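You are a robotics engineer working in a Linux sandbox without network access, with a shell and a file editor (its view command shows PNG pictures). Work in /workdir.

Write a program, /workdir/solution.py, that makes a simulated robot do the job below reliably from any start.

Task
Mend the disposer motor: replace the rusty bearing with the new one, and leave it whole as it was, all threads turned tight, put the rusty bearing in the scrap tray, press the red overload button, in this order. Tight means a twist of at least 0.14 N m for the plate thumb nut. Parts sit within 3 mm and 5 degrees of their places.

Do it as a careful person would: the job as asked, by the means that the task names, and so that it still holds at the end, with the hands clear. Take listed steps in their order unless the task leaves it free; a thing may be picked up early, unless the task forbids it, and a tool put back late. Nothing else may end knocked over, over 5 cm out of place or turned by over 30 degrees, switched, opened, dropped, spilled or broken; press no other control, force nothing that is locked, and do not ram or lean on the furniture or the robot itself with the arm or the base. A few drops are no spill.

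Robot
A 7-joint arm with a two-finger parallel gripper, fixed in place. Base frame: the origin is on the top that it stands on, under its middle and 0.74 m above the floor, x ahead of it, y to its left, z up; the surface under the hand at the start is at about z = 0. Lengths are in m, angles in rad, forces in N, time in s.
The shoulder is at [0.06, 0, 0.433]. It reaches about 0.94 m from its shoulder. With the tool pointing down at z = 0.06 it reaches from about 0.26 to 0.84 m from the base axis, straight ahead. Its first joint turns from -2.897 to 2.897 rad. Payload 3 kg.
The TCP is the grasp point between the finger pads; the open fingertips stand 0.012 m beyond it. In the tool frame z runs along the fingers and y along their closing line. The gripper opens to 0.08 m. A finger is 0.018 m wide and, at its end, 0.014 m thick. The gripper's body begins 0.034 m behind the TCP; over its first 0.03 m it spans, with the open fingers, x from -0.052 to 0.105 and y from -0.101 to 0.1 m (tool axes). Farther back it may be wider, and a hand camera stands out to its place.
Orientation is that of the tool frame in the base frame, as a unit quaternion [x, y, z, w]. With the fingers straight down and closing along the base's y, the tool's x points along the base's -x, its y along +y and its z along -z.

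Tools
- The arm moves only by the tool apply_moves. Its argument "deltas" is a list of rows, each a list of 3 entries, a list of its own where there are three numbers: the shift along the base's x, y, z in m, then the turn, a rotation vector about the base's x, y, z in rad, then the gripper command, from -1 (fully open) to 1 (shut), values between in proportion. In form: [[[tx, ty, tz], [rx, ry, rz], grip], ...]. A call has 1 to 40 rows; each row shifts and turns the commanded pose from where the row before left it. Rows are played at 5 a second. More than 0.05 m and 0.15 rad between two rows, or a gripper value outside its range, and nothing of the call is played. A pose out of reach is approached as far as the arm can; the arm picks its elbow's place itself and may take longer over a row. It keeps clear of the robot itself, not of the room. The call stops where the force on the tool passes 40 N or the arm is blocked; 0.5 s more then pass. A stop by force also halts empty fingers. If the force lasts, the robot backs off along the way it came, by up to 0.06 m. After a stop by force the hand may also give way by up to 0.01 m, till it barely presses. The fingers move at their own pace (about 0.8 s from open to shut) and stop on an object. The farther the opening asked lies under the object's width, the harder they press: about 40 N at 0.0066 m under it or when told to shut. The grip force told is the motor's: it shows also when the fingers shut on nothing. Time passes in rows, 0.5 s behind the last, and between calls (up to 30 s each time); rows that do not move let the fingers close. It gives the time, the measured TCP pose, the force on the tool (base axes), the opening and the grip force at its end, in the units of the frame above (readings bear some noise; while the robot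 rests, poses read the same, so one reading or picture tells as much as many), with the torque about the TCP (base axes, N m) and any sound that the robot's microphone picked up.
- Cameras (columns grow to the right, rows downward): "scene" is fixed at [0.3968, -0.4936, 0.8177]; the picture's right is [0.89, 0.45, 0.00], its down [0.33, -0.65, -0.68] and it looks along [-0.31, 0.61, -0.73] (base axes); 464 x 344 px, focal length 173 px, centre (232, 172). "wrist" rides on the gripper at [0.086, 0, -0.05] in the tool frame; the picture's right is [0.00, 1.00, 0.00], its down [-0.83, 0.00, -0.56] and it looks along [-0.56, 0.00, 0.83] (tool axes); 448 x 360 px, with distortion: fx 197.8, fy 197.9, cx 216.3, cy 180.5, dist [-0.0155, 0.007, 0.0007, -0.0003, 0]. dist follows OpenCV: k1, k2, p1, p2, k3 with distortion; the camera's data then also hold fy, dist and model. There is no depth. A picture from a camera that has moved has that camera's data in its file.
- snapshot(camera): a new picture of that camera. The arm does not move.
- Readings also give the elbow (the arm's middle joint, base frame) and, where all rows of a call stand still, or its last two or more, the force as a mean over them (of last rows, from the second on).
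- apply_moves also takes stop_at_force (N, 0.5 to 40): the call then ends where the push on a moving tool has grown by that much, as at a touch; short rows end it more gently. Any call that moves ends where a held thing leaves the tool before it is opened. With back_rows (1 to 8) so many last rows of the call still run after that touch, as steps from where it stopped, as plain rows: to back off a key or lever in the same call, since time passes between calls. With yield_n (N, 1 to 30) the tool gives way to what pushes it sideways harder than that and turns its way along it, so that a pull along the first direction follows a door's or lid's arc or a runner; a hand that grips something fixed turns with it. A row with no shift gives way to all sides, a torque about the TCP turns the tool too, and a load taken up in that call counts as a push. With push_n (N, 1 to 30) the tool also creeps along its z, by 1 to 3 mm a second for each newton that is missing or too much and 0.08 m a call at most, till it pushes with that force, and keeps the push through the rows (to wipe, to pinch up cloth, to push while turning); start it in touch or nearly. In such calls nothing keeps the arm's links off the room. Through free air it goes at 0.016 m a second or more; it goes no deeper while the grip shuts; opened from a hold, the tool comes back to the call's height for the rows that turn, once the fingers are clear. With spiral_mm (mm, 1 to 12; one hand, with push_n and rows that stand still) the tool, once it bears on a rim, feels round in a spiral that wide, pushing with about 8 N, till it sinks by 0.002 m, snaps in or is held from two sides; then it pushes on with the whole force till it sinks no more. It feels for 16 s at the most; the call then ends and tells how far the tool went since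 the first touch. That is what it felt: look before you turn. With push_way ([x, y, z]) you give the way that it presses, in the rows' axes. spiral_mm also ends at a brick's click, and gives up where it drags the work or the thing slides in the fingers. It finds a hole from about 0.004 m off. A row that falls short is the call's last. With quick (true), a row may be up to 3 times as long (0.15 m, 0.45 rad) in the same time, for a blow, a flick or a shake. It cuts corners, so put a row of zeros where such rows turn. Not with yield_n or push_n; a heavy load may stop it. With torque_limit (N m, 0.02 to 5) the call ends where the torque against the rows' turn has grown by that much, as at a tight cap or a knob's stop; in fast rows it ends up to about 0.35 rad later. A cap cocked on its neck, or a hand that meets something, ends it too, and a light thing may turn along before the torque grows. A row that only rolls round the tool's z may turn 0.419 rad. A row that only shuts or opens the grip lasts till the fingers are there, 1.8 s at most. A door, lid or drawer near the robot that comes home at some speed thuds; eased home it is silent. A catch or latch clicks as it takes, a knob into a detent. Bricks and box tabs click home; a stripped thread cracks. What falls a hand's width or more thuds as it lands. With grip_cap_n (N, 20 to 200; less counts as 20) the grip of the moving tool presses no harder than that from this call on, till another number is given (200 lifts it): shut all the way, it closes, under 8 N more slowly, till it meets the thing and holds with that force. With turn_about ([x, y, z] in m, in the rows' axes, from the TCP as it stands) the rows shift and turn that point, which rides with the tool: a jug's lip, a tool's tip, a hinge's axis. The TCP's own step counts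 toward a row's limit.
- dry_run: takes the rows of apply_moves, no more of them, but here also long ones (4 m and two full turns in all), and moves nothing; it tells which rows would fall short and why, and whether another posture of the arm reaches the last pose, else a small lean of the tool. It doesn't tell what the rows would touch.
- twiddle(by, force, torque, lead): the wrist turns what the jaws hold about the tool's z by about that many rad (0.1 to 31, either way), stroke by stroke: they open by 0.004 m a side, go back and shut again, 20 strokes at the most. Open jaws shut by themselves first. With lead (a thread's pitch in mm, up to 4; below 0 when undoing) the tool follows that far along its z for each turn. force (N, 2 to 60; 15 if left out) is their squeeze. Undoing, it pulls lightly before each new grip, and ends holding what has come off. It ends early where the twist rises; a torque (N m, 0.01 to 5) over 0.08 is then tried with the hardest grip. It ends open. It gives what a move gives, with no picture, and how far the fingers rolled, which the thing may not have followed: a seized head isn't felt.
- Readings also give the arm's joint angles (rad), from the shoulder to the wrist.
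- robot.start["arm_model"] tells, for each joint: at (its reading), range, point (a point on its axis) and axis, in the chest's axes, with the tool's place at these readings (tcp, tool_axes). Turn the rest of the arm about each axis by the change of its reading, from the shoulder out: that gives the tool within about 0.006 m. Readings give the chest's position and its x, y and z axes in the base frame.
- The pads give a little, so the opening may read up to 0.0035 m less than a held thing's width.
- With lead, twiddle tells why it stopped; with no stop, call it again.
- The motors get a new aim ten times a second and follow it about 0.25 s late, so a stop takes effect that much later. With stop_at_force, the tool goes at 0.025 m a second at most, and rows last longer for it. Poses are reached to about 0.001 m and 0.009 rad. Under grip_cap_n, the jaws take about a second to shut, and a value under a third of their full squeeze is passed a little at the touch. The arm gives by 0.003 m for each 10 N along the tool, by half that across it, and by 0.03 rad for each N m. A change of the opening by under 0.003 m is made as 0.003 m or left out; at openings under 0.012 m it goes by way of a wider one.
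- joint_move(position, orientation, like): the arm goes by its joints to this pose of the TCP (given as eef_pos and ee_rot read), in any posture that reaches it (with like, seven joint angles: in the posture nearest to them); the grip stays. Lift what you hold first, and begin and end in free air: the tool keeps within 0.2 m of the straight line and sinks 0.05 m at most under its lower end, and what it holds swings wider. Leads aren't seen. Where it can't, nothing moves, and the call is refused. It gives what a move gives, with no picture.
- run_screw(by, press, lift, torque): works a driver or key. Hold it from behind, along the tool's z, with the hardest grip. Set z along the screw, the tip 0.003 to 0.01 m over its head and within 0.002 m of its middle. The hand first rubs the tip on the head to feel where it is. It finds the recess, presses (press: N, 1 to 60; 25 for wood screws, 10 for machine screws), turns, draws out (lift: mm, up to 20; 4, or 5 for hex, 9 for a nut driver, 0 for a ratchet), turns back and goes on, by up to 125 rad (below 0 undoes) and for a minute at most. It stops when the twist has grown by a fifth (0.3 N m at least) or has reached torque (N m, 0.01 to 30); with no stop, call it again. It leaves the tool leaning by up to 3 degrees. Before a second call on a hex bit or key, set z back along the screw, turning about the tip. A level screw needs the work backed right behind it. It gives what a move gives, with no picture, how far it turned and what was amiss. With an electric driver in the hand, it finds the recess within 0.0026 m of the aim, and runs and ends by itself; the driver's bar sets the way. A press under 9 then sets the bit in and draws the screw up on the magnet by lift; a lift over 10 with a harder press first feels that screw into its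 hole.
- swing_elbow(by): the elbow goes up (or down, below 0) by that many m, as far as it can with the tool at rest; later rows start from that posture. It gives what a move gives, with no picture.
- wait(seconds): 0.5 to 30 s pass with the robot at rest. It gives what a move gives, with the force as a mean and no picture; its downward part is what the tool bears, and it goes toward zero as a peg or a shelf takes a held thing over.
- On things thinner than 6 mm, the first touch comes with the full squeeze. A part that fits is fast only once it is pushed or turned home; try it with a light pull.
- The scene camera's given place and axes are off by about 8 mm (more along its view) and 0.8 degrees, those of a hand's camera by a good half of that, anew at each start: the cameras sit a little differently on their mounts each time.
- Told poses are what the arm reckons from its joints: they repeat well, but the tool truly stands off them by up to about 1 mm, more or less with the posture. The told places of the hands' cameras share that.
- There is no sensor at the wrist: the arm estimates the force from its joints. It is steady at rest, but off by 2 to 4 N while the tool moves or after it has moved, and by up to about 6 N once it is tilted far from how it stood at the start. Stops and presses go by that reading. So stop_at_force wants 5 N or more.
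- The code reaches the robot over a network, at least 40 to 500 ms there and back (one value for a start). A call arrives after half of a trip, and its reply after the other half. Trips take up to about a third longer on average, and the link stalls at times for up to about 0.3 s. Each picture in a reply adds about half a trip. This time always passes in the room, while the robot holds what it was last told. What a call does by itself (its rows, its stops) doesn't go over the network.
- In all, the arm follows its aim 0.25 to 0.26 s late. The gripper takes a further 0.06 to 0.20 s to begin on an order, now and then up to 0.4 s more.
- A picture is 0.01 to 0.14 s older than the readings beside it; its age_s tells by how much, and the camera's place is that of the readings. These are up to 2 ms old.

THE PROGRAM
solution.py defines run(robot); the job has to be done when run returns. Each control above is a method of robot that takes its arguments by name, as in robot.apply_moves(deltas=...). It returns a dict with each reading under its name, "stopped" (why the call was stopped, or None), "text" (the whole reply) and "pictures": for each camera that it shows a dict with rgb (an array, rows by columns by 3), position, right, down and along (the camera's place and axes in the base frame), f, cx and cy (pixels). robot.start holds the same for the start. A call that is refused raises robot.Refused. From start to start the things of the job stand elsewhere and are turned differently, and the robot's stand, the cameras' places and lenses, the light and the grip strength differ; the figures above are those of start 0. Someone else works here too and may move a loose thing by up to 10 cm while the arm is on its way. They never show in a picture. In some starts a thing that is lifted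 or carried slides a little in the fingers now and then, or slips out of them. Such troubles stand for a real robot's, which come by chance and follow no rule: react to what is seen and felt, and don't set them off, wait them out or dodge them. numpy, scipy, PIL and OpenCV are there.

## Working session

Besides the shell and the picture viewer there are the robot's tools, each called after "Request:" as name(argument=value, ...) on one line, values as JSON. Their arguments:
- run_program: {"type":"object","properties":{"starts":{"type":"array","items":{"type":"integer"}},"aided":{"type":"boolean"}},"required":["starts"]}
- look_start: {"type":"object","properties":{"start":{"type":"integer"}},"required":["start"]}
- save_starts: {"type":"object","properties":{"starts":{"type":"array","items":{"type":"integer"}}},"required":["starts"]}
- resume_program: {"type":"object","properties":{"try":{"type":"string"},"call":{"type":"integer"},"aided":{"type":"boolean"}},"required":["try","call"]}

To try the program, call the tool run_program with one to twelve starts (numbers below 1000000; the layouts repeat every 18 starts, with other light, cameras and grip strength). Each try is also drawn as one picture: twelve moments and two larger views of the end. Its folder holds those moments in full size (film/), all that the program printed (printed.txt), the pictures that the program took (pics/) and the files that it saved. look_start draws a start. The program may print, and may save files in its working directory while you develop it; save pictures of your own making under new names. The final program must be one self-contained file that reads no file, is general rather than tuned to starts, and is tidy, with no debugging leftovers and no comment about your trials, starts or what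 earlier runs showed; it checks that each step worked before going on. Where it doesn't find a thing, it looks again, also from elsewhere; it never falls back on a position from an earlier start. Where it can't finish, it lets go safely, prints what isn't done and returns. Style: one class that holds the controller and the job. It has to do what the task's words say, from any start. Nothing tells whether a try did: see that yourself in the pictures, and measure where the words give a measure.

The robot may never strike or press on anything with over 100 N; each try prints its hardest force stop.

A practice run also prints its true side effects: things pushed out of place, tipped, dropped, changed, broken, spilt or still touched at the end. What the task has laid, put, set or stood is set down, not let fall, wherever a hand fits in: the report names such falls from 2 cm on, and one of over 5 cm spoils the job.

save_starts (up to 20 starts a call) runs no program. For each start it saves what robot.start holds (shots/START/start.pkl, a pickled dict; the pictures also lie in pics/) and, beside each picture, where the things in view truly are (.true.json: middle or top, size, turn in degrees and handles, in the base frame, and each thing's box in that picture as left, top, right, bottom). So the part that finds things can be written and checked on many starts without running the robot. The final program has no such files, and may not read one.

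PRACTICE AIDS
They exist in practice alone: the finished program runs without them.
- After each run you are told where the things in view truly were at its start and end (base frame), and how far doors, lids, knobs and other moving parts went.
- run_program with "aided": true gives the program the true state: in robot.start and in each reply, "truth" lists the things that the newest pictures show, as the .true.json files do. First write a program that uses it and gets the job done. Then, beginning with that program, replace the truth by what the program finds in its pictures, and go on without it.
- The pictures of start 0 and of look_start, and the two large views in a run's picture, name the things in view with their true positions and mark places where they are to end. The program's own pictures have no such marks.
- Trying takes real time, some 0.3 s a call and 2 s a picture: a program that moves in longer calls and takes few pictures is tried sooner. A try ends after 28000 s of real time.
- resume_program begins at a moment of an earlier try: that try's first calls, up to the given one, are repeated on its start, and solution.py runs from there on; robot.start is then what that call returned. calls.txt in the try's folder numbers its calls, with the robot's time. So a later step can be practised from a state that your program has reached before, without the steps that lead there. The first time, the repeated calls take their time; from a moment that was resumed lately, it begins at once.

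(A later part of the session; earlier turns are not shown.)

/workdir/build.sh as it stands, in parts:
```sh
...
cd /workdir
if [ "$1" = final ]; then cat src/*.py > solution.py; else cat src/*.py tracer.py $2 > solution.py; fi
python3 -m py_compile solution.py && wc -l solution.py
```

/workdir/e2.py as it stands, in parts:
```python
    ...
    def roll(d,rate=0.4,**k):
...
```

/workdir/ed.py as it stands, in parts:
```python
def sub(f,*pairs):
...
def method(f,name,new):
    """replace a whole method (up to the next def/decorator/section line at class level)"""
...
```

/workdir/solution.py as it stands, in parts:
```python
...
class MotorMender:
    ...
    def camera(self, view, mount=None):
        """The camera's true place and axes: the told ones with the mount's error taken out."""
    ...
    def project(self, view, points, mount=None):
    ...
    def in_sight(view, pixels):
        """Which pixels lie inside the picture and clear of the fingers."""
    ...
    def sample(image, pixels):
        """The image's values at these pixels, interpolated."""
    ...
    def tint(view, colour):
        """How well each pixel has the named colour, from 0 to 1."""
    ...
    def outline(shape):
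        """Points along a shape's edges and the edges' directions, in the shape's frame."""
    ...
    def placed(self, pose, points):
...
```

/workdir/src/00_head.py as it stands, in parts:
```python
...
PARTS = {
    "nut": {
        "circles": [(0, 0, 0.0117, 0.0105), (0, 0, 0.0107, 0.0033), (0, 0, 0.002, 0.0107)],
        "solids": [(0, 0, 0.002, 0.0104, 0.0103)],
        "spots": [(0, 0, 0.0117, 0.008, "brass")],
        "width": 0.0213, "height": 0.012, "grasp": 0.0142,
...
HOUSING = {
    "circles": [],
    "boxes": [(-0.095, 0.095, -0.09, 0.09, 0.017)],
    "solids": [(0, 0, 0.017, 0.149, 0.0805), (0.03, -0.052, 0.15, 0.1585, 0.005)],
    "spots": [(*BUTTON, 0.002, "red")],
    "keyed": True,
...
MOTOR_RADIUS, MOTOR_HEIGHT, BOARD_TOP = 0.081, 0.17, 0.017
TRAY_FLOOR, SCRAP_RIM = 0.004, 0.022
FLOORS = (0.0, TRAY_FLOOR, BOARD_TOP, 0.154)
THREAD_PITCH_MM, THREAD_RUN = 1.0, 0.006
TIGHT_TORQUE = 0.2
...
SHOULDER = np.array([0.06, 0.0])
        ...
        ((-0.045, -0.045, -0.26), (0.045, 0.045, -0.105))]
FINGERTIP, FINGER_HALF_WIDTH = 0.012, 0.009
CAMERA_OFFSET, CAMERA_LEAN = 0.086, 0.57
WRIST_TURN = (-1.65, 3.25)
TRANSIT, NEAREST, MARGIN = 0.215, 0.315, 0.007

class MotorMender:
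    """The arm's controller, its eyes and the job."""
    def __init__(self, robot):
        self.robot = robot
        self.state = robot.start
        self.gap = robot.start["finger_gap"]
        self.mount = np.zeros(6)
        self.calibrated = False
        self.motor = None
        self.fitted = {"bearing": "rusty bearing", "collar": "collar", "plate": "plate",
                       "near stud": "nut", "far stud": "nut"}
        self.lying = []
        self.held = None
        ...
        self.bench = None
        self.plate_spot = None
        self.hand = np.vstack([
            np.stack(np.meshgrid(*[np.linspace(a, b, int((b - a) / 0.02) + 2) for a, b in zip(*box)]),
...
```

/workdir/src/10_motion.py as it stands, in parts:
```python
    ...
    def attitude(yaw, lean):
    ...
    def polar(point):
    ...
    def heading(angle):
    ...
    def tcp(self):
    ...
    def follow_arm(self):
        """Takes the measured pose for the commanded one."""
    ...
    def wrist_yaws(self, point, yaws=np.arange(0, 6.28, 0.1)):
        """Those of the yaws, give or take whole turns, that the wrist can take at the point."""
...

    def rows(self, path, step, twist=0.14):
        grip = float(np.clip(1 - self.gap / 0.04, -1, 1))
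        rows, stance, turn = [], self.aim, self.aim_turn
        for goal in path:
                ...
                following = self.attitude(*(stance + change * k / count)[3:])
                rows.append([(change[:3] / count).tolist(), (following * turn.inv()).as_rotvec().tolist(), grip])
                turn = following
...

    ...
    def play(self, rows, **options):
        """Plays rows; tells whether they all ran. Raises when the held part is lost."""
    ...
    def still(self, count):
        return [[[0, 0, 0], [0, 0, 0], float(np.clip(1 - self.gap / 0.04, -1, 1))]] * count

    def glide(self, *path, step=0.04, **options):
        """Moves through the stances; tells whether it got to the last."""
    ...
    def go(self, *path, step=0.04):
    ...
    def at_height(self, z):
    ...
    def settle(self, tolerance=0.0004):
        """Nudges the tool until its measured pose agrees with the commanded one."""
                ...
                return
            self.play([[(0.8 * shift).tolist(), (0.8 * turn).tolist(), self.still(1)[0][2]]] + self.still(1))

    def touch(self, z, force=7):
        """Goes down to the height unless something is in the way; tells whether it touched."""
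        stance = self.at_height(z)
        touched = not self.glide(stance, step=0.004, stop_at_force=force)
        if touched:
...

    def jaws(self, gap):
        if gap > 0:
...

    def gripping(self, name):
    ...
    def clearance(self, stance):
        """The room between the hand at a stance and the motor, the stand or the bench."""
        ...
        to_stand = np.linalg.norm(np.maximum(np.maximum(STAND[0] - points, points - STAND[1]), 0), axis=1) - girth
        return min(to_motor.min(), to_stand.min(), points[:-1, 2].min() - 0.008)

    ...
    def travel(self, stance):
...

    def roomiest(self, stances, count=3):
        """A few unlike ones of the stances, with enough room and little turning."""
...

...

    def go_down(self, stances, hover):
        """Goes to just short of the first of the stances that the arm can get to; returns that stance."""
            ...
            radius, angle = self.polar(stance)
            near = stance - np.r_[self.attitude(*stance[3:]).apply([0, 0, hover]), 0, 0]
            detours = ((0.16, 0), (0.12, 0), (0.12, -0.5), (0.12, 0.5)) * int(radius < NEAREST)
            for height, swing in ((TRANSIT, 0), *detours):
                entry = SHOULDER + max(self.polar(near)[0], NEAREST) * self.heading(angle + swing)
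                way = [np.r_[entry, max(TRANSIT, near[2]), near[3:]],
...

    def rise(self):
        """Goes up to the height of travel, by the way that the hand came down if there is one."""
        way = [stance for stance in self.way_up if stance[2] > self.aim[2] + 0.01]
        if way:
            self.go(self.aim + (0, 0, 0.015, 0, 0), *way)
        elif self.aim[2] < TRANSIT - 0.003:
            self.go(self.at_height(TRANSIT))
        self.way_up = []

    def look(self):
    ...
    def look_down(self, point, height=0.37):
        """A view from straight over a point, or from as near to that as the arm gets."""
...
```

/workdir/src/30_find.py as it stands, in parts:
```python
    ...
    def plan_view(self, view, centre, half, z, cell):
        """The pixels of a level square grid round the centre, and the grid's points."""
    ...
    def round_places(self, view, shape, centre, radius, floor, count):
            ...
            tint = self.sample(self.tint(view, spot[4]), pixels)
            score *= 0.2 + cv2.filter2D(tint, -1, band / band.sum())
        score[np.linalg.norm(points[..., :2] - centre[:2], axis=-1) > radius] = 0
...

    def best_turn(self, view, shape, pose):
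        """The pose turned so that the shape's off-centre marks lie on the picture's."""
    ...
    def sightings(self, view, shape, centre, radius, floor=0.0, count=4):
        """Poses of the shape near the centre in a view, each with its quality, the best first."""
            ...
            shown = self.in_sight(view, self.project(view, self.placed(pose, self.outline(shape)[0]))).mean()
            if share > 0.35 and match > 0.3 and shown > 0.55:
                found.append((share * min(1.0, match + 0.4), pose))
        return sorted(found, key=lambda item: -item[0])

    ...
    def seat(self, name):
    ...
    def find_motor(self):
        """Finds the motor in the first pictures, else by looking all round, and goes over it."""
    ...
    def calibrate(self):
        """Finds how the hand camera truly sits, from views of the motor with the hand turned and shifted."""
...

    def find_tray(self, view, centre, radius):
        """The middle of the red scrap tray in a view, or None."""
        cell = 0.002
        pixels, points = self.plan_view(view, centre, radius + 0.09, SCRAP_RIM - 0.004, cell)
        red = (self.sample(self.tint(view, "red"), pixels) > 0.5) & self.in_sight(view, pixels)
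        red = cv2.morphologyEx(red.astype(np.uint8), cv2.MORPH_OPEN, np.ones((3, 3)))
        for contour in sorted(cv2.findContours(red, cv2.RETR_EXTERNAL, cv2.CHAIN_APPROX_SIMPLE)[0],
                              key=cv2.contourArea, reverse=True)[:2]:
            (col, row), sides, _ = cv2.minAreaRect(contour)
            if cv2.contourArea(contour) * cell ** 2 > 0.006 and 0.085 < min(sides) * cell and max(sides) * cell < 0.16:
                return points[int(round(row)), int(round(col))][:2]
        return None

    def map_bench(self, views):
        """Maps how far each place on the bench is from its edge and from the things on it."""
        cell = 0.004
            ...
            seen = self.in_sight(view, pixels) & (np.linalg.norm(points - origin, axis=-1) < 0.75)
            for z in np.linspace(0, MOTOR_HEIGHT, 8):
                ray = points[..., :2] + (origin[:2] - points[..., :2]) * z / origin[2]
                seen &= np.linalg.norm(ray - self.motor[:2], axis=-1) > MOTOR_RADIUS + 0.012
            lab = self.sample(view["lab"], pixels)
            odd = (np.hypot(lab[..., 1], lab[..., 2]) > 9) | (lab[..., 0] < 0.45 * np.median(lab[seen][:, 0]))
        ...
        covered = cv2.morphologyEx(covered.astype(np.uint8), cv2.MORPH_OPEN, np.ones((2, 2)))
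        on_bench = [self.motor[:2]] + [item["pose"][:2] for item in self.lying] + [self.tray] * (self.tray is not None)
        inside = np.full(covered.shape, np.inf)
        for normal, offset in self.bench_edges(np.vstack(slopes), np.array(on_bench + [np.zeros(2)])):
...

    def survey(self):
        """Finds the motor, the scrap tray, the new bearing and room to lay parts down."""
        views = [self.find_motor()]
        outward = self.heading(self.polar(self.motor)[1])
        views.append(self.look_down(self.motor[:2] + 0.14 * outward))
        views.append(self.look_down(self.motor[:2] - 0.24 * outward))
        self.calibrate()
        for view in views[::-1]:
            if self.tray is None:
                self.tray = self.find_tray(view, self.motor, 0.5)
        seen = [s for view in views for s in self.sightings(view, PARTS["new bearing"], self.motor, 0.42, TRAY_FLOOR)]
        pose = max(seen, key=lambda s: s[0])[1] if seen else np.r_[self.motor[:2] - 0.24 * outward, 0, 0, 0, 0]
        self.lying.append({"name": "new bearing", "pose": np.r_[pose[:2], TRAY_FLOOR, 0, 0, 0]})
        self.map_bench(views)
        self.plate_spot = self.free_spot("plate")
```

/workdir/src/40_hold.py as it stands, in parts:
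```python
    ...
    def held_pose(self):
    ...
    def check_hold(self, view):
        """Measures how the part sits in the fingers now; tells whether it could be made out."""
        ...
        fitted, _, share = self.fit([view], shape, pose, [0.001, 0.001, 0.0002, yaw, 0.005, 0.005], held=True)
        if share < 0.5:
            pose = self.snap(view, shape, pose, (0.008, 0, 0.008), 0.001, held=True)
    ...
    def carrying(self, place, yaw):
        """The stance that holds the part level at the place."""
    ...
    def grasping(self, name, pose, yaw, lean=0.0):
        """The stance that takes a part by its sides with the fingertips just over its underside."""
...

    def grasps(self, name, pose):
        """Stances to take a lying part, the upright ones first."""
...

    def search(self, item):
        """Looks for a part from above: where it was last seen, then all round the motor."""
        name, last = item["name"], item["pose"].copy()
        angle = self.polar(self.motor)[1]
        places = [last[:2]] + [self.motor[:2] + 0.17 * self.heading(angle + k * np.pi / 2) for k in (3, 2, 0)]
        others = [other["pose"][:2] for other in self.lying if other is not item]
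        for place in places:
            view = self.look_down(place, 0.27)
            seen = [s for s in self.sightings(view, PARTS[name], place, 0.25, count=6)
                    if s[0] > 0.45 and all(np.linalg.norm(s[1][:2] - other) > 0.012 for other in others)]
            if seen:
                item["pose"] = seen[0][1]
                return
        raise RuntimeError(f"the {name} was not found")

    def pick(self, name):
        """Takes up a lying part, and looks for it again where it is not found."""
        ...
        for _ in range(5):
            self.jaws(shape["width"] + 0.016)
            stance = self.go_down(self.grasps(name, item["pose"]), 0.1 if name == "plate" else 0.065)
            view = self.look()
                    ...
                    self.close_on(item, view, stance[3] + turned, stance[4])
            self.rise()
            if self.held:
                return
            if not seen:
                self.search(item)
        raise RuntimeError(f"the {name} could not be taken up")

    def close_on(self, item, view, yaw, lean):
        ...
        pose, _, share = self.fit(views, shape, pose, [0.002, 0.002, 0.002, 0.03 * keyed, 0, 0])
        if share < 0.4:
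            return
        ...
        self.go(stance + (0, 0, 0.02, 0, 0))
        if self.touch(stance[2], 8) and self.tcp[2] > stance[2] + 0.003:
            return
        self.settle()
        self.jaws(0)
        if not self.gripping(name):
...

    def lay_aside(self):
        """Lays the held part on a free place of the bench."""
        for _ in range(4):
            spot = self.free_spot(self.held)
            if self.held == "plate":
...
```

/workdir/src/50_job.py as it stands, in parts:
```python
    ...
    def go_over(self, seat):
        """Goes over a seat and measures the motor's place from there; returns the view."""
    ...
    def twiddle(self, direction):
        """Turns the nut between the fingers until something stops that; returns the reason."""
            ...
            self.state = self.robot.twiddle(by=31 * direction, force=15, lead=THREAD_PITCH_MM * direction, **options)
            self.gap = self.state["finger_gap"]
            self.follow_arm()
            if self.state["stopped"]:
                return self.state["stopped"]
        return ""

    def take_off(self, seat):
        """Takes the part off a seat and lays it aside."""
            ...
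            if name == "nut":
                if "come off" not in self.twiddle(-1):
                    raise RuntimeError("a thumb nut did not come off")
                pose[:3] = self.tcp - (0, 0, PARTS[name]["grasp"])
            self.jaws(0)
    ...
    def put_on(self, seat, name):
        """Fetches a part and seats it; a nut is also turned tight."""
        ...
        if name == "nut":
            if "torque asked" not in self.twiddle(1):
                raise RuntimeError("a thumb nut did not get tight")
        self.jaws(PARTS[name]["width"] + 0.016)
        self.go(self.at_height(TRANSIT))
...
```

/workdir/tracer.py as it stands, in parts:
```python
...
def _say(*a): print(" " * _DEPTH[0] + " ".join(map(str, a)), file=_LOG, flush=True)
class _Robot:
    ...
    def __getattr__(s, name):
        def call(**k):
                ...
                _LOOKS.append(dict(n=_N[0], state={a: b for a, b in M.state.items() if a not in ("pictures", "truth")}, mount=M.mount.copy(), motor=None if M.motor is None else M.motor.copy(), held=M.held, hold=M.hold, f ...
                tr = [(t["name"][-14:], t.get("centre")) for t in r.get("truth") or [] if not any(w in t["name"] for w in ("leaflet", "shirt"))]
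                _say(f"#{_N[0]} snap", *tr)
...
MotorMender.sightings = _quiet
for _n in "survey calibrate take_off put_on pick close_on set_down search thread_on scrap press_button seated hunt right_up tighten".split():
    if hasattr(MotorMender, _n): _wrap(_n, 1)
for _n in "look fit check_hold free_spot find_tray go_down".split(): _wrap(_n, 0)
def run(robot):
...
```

```bash
cd /workdir && python3 - <<'EOF'
from ed import *
sub('src/00_head.py',
("THREAD_PITCH_MM, THREAD_RUN = 1.0, 0.006","THREAD_PITCH, THREAD_RUN = 0.001, 0.006"),
("WRIST_TURN = (-1.65, 3.25)\n","WRIST_TURN = (-1.5, 3.25)\nSTROKE = (-2.9, 1.2)\n"),
("FINGERTIP, FINGER_HALF_WIDTH = 0.012, 0.009","FINGERTIP, FINGER_HALF_WIDTH, FINGER_THICKNESS, SPARE_GAP = 0.012, 0.009, 0.014, 0.014"),
("CAMERA_OFFSET, CAMERA_LEAN = 0.086, 0.57","CAMERA_LEAN = 0.57"),
)
sub('src/10_motion.py',
("return min(to_motor.min(), to_stand.min(), points[:-1, 2].min() - 0.008)","return min(to_motor.min(), to_stand.min() + 0.9 * MARGIN, points[:-1, 2].min() - 0.003)"),
('''    def touch(self, z, force=7):
        """Goes down to the height unless something is in the way; tells whether it touched."""
        stance = self.at_height(z)
        touched = not self.glide(stance, step=0.004, stop_at_force=force)''','''    def touch(self, z, force=7, step=0.003):
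        """Goes to the height unless something is in the way; tells whether it touched."""
        stance = self.at_height(z)
        touched = not self.glide(stance, step=step, stop_at_force=force)'''),
('''    def jaws(self, gap):''','''    def roll(self, joint):
        """Rolls the hand about its own axis until the last joint reads this much; returns the turn."""
        change = self.state["joint angles"][6] - joint
        count = int(abs(change) / 0.35) + 1
        turn = self.aim_turn.apply([0, 0, -change / count])
        if not self.play([[[0, 0, 0], turn.tolist(), self.grip()]] * count + self.still(1)):
            raise RuntimeError("the wrist was stopped in a turn")
        self.aim[3] += change
        self.aim_turn = Rotation.from_rotvec(count * turn) * self.aim_turn
        return abs(change)

    def straighten(self):
        """Brings the elbow back over the arm's line if it has wandered to one side."""
        joints = self.state["joint angles"]
        if abs(joints[2]) > 0.9:
            angle = self.polar(self.aim)[1]
            self.go(np.r_[self.aim[:2], max(self.aim[2], 0.29), angle + np.mean(WRIST_TURN), 0])
            self.state = self.robot.joint_move(
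                position=self.aim[:3].tolist(), orientation=self.aim_turn.as_quat().tolist(),
                like=[float(angle), 0, 0, joints[3], 0, joints[5], -float(np.mean(WRIST_TURN))])
            self.follow_arm()

    def jaws(self, gap):'''),
("""    def rows(self, path, step, twist=0.14):
        grip = float(np.clip(1 - self.gap / 0.04, -1, 1))
""","""    def grip(self):
        return float(np.clip(1 - self.gap / 0.04, -1, 1))

    def rows(self, path, step, twist=0.14):
"""),
(".as_rotvec().tolist(), grip])",".as_rotvec().tolist(), self.grip()])"),
("return [[[0, 0, 0], [0, 0, 0], float(np.clip(1 - self.gap / 0.04, -1, 1))]] * count","return [[[0, 0, 0], [0, 0, 0], self.grip()]] * count"),
("self.still(1)[0][2]]]","self.grip()]]"),
("""            near = stance - np.r_[self.attitude(*stance[3:]).apply([0, 0, hover]), 0, 0]
""","""            near = stance + (0, 0, hover, 0, 0)
"""),
("max(self.polar(near)[0], NEAREST)","max(radius, NEAREST)"),
("""        if way:
            self.go(self.aim + (0, 0, 0.015, 0, 0), *way)
""","""        if way:
            self.go(self.at_height(way[0][2]), *way)
"""),
("""        way = [stance for stance in self.way_up if stance[2] > self.aim[2] + 0.01]
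""","""        way = [stance for stance in self.way_up if stance[2] > self.aim[2] - 0.005]
"""),
)
method('src/10_motion.py','roomiest','')
sub('src/40_hold.py',('''    def grasps(self, name, pose):''','''    def roomiest(self, name, stances, item=None):
        """A few unlike ones of the stances, with room for the hand and for the fingers round the part."""
        ring = np.array([self.heading(angle) for angle in np.linspace(0, 2 * np.pi, 80)])
        board = self.outline(HOUSING)[0]
        things = [self.placed(self.motor, board)[:, :2]] + [self.tray["rim"]] if self.tray else []
        things += [other["pose"][:2] + PARTS[other["name"]]["circles"][0][3] * ring
                   for other in self.lying if other is not item]
        things = np.vstack(things)
        fingers = (FINGER_HALF_WIDTH, (PARTS[name]["width"] + SPARE_GAP) / 2 + FINGER_THICKNESS)
        rated = []
        for stance in stances:
            offsets = (things - stance[:2]) @ np.column_stack([self.heading(stance[3] + k) for k in (0, np.pi / 2)])
            finger_room = np.linalg.norm(np.maximum(np.abs(offsets) - fingers, 0), axis=1).min()
            room = self.clearance(stance)
            tried = item and any(abs(np.sin(stance[3] - yaw)) < 0.4 for yaw in item.get("blocked", ()))
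            if room > MARGIN and finger_room > 0 and not tried:
                turning = abs(stance[3] - self.polar(stance)[1] - np.mean(WRIST_TURN))
                rated.append((min(room, 0.03) + 2 * min(finger_room, 0.008) - 0.002 * turning, stance))
        chosen = []
        for _, stance in sorted(rated, key=lambda pair: -pair[0]):
            if all(abs(stance[3] - other[3]) > 0.35 for other in chosen):
                chosen.append(stance)
        return chosen[:4]

    def grasps(self, name, pose):'''))
s=open('src/40_hold.py').read().replace('''        things = [self.placed(self.motor, board)[:, :2]] + [self.tray["rim"]] if self.tray else []
''','''        things = [self.placed(self.motor, board)[:, :2]] + ([self.tray["rim"]] if self.tray else [])
''').replace('["width"] + 0.016','["width"] + SPARE_GAP'); open('src/40_hold.py','w').write(s)
method('src/40_hold.py','grasps','''
    def grasps(self, item):
        """Stances to take a lying part, the upright ones first."""
        name, pose = item["name"], item["pose"]
        yaws = self.wrist_yaws(pose)
        if name == "plate":
            turns = [t for t in np.arange(4) * np.pi / 2 if self.wrist_yaws(self.motor, [self.motor[3] + t])]
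            yaws = self.wrist_yaws(pose, pose[3] + np.array(turns))
        for lean in (0.0, -0.12, 0.25, -0.25, 0.4, 0.55, -0.4, 0.7):
            yield from self.roomiest(name, [self.grasping(name, pose, yaw, lean) for yaw in yaws], item)
''')
method('src/40_hold.py','search','''
    def search(self, item):
        """Looks for a part from above: where it was last seen, then all round the motor."""
        name, last = item["name"], item["pose"].copy()
        angle = self.polar(self.motor)[1]
        places = [last[:2]] + [self.motor[:2] + 0.19 * self.heading(angle + k * np.pi / 2) for k in (3, 2, 0, 1)]
        taken = [other["pose"][:2] for other in self.lying if other is not item] + item.get("not at", [])
        for place in places:
            view = self.look_down(place, 0.29)
            for quality, pose in self.sightings(view, PARTS[name], place, 0.22, count=10):
                if quality > 0.4 and all(np.linalg.norm(pose[:2] - other) > 0.012 for other in taken):
                    item["pose"], item["blocked"] = pose, []
                    return
        raise RuntimeError(f"the {name} was not found")
''')
sub('src/40_hold.py',('self.grasps(name, item["pose"])','self.grasps(item)'),
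("""            if not seen:
                self.search(item)
""","""            if not seen:
                item.setdefault("not at", []).append(item["pose"][:2])
                self.search(item)
"""),
("""        if self.touch(stance[2], 8) and self.tcp[2] > stance[2] + 0.003:
            return
""","""        if self.touch(stance[2], 8) and self.tcp[2] > stance[2] + 0.003:
            item.setdefault("blocked", []).append(yaw)
            return
"""),
("if share < 0.4:","if share < 0.5:"))
method('src/40_hold.py','set_down','''
    def set_down(self, places):
        """Sets the held part down at the first of the places that the arm can get to."""
        name = self.held
        stance = self.go_down((stance for place in places for stance in self.roomiest(
            name, [self.carrying(place, yaw) for yaw in self.wrist_yaws(place)])), 0.04)
        place = stance[:3] + self.attitude(*stance[3:]).apply(self.hold[0])
        self.check_hold(self.look())
        stance = self.carrying(place, stance[3])
        self.go(stance + (0, 0, 0.02, 0, 0))
        if not self.touch(stance[2] - 0.008) or self.held_pose()[2] > place[2] + 0.006:
            self.bench["room"] = np.minimum(self.bench["room"],
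                                            np.linalg.norm(self.bench["points"] - place[:2], axis=1))
            raise RuntimeError(f"the place for the {name} was not free")
        pose = self.held_pose()
        self.jaws(PARTS[name]["width"] + SPARE_GAP)
        self.lying.append({"name": name, "pose": np.r_[pose[:2], place[2], pose[3], 0, 0]})
        self.rise()
''')
method('src/40_hold.py','lay_aside','''
    def lay_aside(self):
        self.set_down(np.r_[spot, 0.0] for spot in self.free_spots(self.held))
''')
method('src/30_find.py','free_spot','''
    def free_spots(self, name):
        """Places on the bench for a part, the best first: near the motor, in easy reach, clear of everything."""
        points = self.bench["points"]
        half = MOTOR_RADIUS if name == "plate" else 0.025
        reach = np.linalg.norm(points - SHOULDER, axis=1)
        away = np.linalg.norm(points - self.motor[:2], axis=1)
        sideways = np.abs((points - self.motor[:2]) @ self.heading(self.polar(self.motor)[1] + np.pi / 2))
        room = np.minimum(self.bench["room"], self.bench["inside"] - 0.005) - half
        cost = (np.abs(away - 0.215) + 0.3 * np.abs(reach - 0.5) + 3 * np.maximum(0.34 - reach, 0)
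                - 0.7 * np.minimum(self.bench["inside"] - half, 0.07)
                - np.minimum(self.bench["elbow room"], 0.2) - 2 * np.minimum(sideways, 0.14))
        taken = [(item["pose"][:2], item["name"]) for item in self.lying]
        if name != "plate":
            if self.fitted.get("plate") and "new bearing" not in self.fitted.values():
                taken += [(spot, "plate") for spot in self.free_spots("plate")[:1]]
            cost += sum(0.4 * np.linalg.norm(points - place, axis=1) for place, other in taken if other == "plate")
        for place, other in taken:
            size = MOTOR_RADIUS if other == "plate" else 0.025
            room = np.minimum(room, np.linalg.norm(points - place, axis=1) - size - half)
        usable = (room > 0.006) & (reach > 0.3) & (reach < 0.72) & (away > 0.19) & (self.bench["elbow room"] > 0.11)
        spots = []
        for spot in points[usable][np.argsort((cost - 3 * np.minimum(room, 0.02))[usable])]:
            if len(spots) < 6 and all(np.linalg.norm(spot - other) > 0.04 for other in spots):
                yaws = self.wrist_yaws(spot, np.arange(0, 6.28, 0.4))
                if any(self.clearance(np.r_[spot, PARTS[name]["grasp"], yaw, 0]) > 0.02 for yaw in yaws):
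                    spots.append(spot)
        return spots
''')
method('src/30_find.py','find_tray','''
    def find_tray(self, view, centre, radius):
        """The middle and the rim of the red scrap tray in a view, or None."""
        cell = 0.002
        pixels, points = self.plan_view(view, centre, radius + 0.09, SCRAP_RIM - 0.004, cell)
        red = (self.sample(self.tint(view, "red"), pixels) > 0.5) & self.in_sight(view, pixels)
        red = cv2.morphologyEx(red.astype(np.uint8), cv2.MORPH_OPEN, np.ones((3, 3)))
        for contour in cv2.findContours(red, cv2.RETR_EXTERNAL, cv2.CHAIN_APPROX_SIMPLE)[0]:
            box = cv2.minAreaRect(contour)
            if cv2.contourArea(contour) * cell ** 2 > 0.007 and 0.09 < min(box[1]) * cell <= max(box[1]) * cell < 0.16:
                corners = points[0, 0, :2] + cv2.boxPoints(box) * cell
                return {"middle": corners.mean(0),
                        "rim": np.linspace(corners, np.roll(corners, 1, 0), 20).reshape(-1, 2)}
        return None
''')
sub('src/30_find.py',
("""on_bench = [self.motor[:2]] + [item["pose"][:2] for item in self.lying] + [self.tray] * (self.tray is not None)""",
"""on_bench = [self.motor[:2]] + [item["pose"][:2] for item in self.lying]
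        on_bench += [self.tray["middle"]] if self.tray else []"""),
("score *= 0.2 + cv2","score *= 0.5 + cv2"),
("""            if share > 0.35 and match > 0.3 and shown > 0.55:
                found.append((share * min(1.0, match + 0.4), pose))
""","""            if share > 0.35 and match > 0.25 and shown > 0.55 and (keyed or not self.behind_motor(view, pose[:3])):
                evenness = 1.0 if keyed else self.evenness(view, shape, pose)
                found.append((share * min(1.0, match + 0.6) * min(1.0, evenness + 0.35), pose))
"""),
('''    def best_turn(''','''    def evenness(self, view, shape, pose):
        """How much of the colour on a round part's top depends on nothing but the distance from its axis."""
        *_, z, radius = shape["circles"][0]
        angle = np.linspace(0, 2 * np.pi, 24, endpoint=False)
        radii = np.linspace(0.1, 1.0, 12)[:, None] * radius
        points = np.stack([radii * np.cos(angle), radii * np.sin(angle), z + 0 * radii * angle], -1)
        lab = self.sample(view["lab"], self.project(view, self.placed(pose, points)))
        return float(lab.mean(1).var(0).sum() / (lab.reshape(-1, 3).var(0).sum() + 1.0))

    def behind_motor(self, view, points):
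        """Which of the points on the bench the motor hides from the camera."""
        origin = self.camera(view)[0]
        hidden = False
        for z in np.linspace(0, MOTOR_HEIGHT, 10):
            ray = points[..., :2] + (origin[:2] - points[..., :2]) * z / origin[2]
            hidden = hidden | (np.linalg.norm(ray - self.motor[:2], axis=-1) < MOTOR_RADIUS + 0.01)
        return hidden & (points[..., 2] < 0.1) & (origin[2] > MOTOR_HEIGHT)

    def best_turn('''),
("""            for z in np.linspace(0, MOTOR_HEIGHT, 8):
                ray = points[..., :2] + (origin[:2] - points[..., :2]) * z / origin[2]
                seen &= np.linalg.norm(ray - self.motor[:2], axis=-1) > MOTOR_RADIUS + 0.012
""","""            seen &= ~self.behind_motor(view, points)
"""))
method('src/30_find.py','survey','''
    def survey(self):
        """Finds the motor, the scrap tray, the new bearing and room to lay parts down."""
        views = [self.find_motor()]
        outward = self.heading(self.polar(self.motor)[1])
        views.append(self.look_down(self.motor[:2] + 0.14 * outward))
        views.append(self.look_down(self.motor[:2] - 0.24 * outward))
        self.calibrate()
        for view in views:
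            self.tray = self.find_tray(view, self.motor, 0.5) or self.tray
        spare = {"name": "new bearing", "pose": np.r_[self.motor[:2] - 0.24 * outward, 0, 0, 0, 0]}
        seen = [s for view in views for s in self.sightings(view, PARTS["new bearing"], self.motor, 0.42, count=10)]
        quality, pose = max(seen, key=lambda s: s[0], default=(0, None))
        if quality > 0.5:
            spare["pose"] = pose
        else:
            self.search(spare)
        spare["pose"][2] = TRAY_FLOOR
        self.lying = [spare]
        self.map_bench(views)
        if not self.free_spots("plate"):
            raise RuntimeError("there is no room on the bench for the plate")
''')
sub('src/00_head.py',("        self.plate_spot = None\n",""))
s=open('src/50_job.py').read().replace('["width"] + 0.016','["width"] + SPARE_GAP'); open('src/50_job.py','w').write(s)
method('src/50_job.py','twiddle','''
    def stroke(self, direction, height):
        """Winds the open hand back, grips the nut at this height and turns it; returns the turn."""
        start, end = STROKE[::direction]
        self.jaws(PARTS["nut"]["width"] + 0.008)
        self.roll(start)
        self.go(self.at_height(height))
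        self.jaws(0)
        if not self.gripping("nut"):
            raise RuntimeError("a thumb nut was not gripped")
        if direction > 0:
            self.go(self.at_height(height - THREAD_PITCH))
        return self.roll(end)

    def unscrew(self):
        """Turns the nut between the fingers until a light pull lifts it; ends holding it."""
        bottom, risen = self.aim[2], 0.0
        while risen < 2 * THREAD_RUN:
            risen += self.stroke(-1, bottom + min(risen, THREAD_RUN)) / (2 * np.pi) * THREAD_PITCH
            if risen > THREAD_RUN + THREAD_PITCH and not self.touch(self.aim[2] + 0.008, 8, 0.001):
                return
        raise RuntimeError("a thumb nut did not come off")

    def tighten(self, seat):
        """Runs the nut between the fingers down, until it is twice found to bear the tightening twist."""
        bottom = self.seat(seat)[2] + PARTS["nut"]["grasp"]
        left, proofs = THREAD_RUN, 0
        while left > -THREAD_RUN:
            left -= self.stroke(1, bottom + max(left, THREAD_PITCH)) / (2 * np.pi) * THREAD_PITCH
            if left < 0:
                self.jaws(PARTS["nut"]["width"] + 0.008)
                self.roll(np.mean(STROKE) - 0.7)
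                self.state = self.robot.twiddle(by=1.4, force=25, torque=TIGHT_TORQUE)
                self.gap = self.state["finger_gap"]
                stance = self.aim
                self.follow_arm()
                self.go(np.r_[stance[:3], self.aim[3], 0])
                proofs = proofs + 1 if "torque asked" in (self.state_of_twiddle or "") else 0
                if proofs == 2:
                    return
        raise RuntimeError("a thumb nut did not get tight")
''')
sub('src/50_job.py',
("""                self.gap = self.state["finger_gap"]
                stance = self.aim
                self.follow_arm()
                self.go(np.r_[stance[:3], self.aim[3], 0])
                proofs = proofs + 1 if "torque asked" in (self.state_of_twiddle or "") else 0
""","""                proofs = proofs + 1 if "torque asked" in (self.state["stopped"] or "") else 0
                place, self.gap = self.aim[:3], self.state["finger_gap"]
                self.follow_arm()
                self.go(np.r_[place, self.aim[3], 0])
"""),
("""                if "come off" not in self.twiddle(-1):
                    raise RuntimeError("a thumb nut did not come off")
""","""                self.unscrew()
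"""),
("""            if "torque asked" not in self.twiddle(1):
                raise RuntimeError("a thumb nut did not get tight")
""","""            self.tighten(seat)
"""))
method('src/50_job.py','scrap','''
    def go_over_tray(self):
        """Goes over the scrap tray and measures its place, looking round for it if it is gone."""
        outward = self.heading(self.polar(self.motor)[1])
        last = self.tray["middle"] if self.tray else self.motor[:2] + 0.24 * outward
        sideways = 0.12 * outward[::-1] * (1, -1)
        for place, height in ((last, TRANSIT), (last, 0.33), (last + sideways, 0.33), (last - sideways, 0.33)):
            radius, angle = self.polar(place)
            self.travel([*SHOULDER + min(radius, 0.7) * self.heading(angle), height, angle, 0])
            tray = self.find_tray(self.look(), place, 0.3)
            if tray:
                self.tray = tray
                return
        raise RuntimeError("the scrap tray was not found")

    def scrap(self):
        """Sets the rusty bearing down in the scrap tray."""
        if not self.held:
            self.pick("rusty bearing")
        self.go_over_tray()
        outward = self.heading(self.polar(self.tray["middle"])[1])
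        self.set_down([np.r_[self.tray["middle"] + shift * outward, TRAY_FLOOR] for shift in (0, -0.02, 0.02)])
        self.go_over_tray()
        if np.linalg.norm(self.lying[-1]["pose"][:2] - self.tray["middle"]) > 0.04:
            raise RuntimeError("the rusty bearing is not in the scrap tray")
''')
sub('src/50_job.py',("""        self.rise()
        for item in self.lying:""","""        if self.gap == 0 and not self.held:
            self.jaws(self.state["finger_gap"] + SPARE_GAP)
        self.rise()
        self.straighten()
        for item in self.lying:"""))
sub('tracer.py',("check_hold free_spot find_tray go_down","check_hold go_down"),("seated hunt","seated unscrew hunt"),
("""tr = [(t["name"][-14:], t.get("centre")) for""","""tr = [(t["name"][-14:], t.get("centre"), t.get("yaw")) + ((t["tilt"],) if t.get("tilt") else ()) for"""))
EOF
cat > e4.py <<'EOF'
def experiment(M):
    def ang():
        r=M.robot.snapshot(camera='wrist')
        return [(t['name'][-5:],t.get('yaw'),t['centre']) for t in r['truth'] if 'nut' in t['name'] or 'jammed' in t['name']]
    st=MotorMender.stroke
    def stroke(self,*a):
        r=st(self,*a); _say('R stroke',round(r,2),self.state['eef_pos'],self.state['force'],self.state['torque'][2],self.state['gripper_force'],ang()); return r
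    MotorMender.stroke=stroke
    M.survey()
    M.take_off('near stud')
    M.put_on('near stud','nut')
    _say('R done',ang())
    M.jaws(.036); M.go_over('far stud'); M.go(M.at_height(.168)); M.settle()
    for tq in (.1,.14,.17,.2,.25,.3,.4,.6):
        M.roll(-1.5)
        M.state=M.robot.twiddle(by=1.4,force=25,torque=tq); M.gap=M.state['finger_gap']; M.follow_arm()
        _say('R tw',tq,M.state['stopped'],[l for l in M.state['text'].split('\n') if 'heard' in l or 'rolled' in l],ang())
EOF
./build.sh dev e4.py; python3 -m pyflakes solution.py 2>/dev/null | head
```

```text
1325 solution.py
```

Request:
run_program(starts=[16,10,3], aided=true)

```text
start 16: the program ran to its end; ended at 186 s after 106 calls; force stops 0; side effects: none; picture: runs/017_start16/film.png
truly, at the start (base frame, m): jammed disposer motor middle [0.173, 0.391, 0.083], turned 48.0 degrees; new bearing middle [-0.028, 0.307, 0.01], turned 62.0 degrees; motor end plate middle [0.173, 0.391, 0.16], turned 48.0 degrees; plate thumb nut middle [0.127, 0.34, 0.16], turned 48.0 degrees; plate thumb nut middle [0.219, 0.442, 0.16], turned 48.0 degrees; jam scrap top [0.326, 0.572, 0.004], turned 31.0 degrees; red overload button middle [0.232, 0.378, 0.153], slid to -0.0 (shut 0.0, open 0.004)
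truly, at the end (base frame, m): jammed disposer motor middle [0.173, 0.391, 0.083], turned 48.0 degrees; new bearing middle [-0.028, 0.307, 0.01], turned 62.0 degrees; motor end plate middle [0.173, 0.391, 0.16], turned 48.0 degrees; plate thumb nut middle [0.367, 0.311, 0.006], turned 26.0 degrees; plate thumb nut middle [0.219, 0.442, 0.16], turned 48.0 degrees; jam scrap top [0.326, 0.572, 0.004], turned 31.0 degrees; red overload button middle [0.232, 0.378, 0.153], slid to -0.0 (shut 0.0, open 0.004); scrap tray middle [0.326, 0.572, 0.011], turned 31.0 degrees; spare bearing tray middle [-0.028, 0.307, 0.006], turned 62.0 degrees
truly, parts that move: red overload button slides from 0 (shut) to 4 (open) mm: -0 at the start, -0 to -0 on the way, -0 at the end
EXC RuntimeError('the nut slipped out of the fingers')

start 10: the program ran to its end; ended at 552 s after 255 calls; force stops 0; side effects: none; picture: runs/017_start10/film.png
truly, at the start (base frame, m): jammed disposer motor middle [0.399, 0.15, 0.083], turned -6.0 degrees; new bearing middle [0.204, 0.156, 0.01], turned -4.0 degrees; motor end plate middle [0.399, 0.15, 0.16], turned -6.0 degrees; plate thumb nut middle [0.33, 0.157, 0.16], turned -6.0 degrees; plate thumb nut middle [0.467, 0.143, 0.16], turned -6.0 degrees; jam scrap top [0.629, 0.212, 0.004], turned -47.0 degrees; red overload button middle [0.423, 0.095, 0.153], slid to -0.0 (shut 0.0, open 0.004)
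truly, at the end (base frame, m): jammed disposer motor middle [0.398, 0.15, 0.083], turned -6.0 degrees; new bearing middle [0.204, 0.156, 0.01], turned -4.0 degrees; motor end plate middle [0.398, 0.15, 0.16], turned -6.0 degrees; plate thumb nut middle [0.467, 0.143, 0.16], turned -30.0 degrees; jam scrap top [0.629, 0.212, 0.004], turned -47.0 degrees; red overload button middle [0.423, 0.095, 0.153], slid to -0.0 (shut 0.0, open 0.004); scrap tray middle [0.629, 0.212, 0.011], turned -47.0 degrees; spare bearing tray middle [0.204, 0.156, 0.006], turned -4.0 degrees; blue work t-shirt middle [0.352, 0.427, 0.04], its own corners (two of the hem, then the upper outer ends) [[0.342, 0.31, 0.002], [0.333, 0.438, 0.002], [0.456, 0.326, 0.002], [0.281, 0.354, 0.001]], the middle of its top edge [0.376, 0.56, 0.005], 13% lying open; disposer motor leaflet middle [0.718, 0.423, 0.133], turned 2.0 degrees
truly, parts that move: red overload button slides from 0 (shut) to 4 (open) mm: -0 at the start, -0 to -0 on the way, -0 at the end

start 3: the program ran to its end; ended at 526 s after 260 calls; force stops 0; side effects: none; picture: runs/017_start3/film.png
truly, at the start (base frame, m): jammed disposer motor middle [0.48, 0.222, 0.083], turned -4.0 degrees; new bearing middle [0.219, 0.144, 0.01], turned 2.0 degrees; motor end plate middle [0.48, 0.222, 0.16], turned -4.0 degrees; plate thumb nut middle [0.411, 0.226, 0.16], turned -4.0 degrees; plate thumb nut middle [0.549, 0.217, 0.16], turned -4.0 degrees; jam scrap top [0.713, 0.228, 0.004], turned -20.0 degrees; red overload button middle [0.507, 0.168, 0.153], slid to -0.0 (shut 0.0, open 0.004)
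truly, at the end (base frame, m): jammed disposer motor middle [0.48, 0.222, 0.083], turned -4.0 degrees; new bearing middle [0.219, 0.144, 0.01], turned 2.0 degrees; motor end plate middle [0.48, 0.222, 0.16], turned -4.0 degrees; plate thumb nut middle [0.549, 0.217, 0.16], turned -22.0 degrees; jam scrap top [0.713, 0.228, 0.004], turned -20.0 degrees; red overload button middle [0.506, 0.168, 0.153], slid to -0.0 (shut 0.0, open 0.004); scrap tray middle [0.713, 0.228, 0.011], turned -20.0 degrees; disposer motor leaflet middle [0.735, 0.458, 0.133], turned -6.0 degrees; blue work t-shirt middle [0.352, 0.477, 0.04], its own corners (two of the hem, then the upper outer ends) [[0.342, 0.36, 0.002], [0.333, 0.488, 0.002], [0.456, 0.376, 0.002], [0.281, 0.404, 0.001]], the middle of its top edge [0.376, 0.611, 0.005], 13% lying open; spare bearing tray middle [0.219, 0.144, 0.006], turned 2.0 degrees
truly, parts that move: red overload button slides from 0 (shut) to 4 (open) mm: -0 at the start, -0 to -0 on the way, -0 at the end
```

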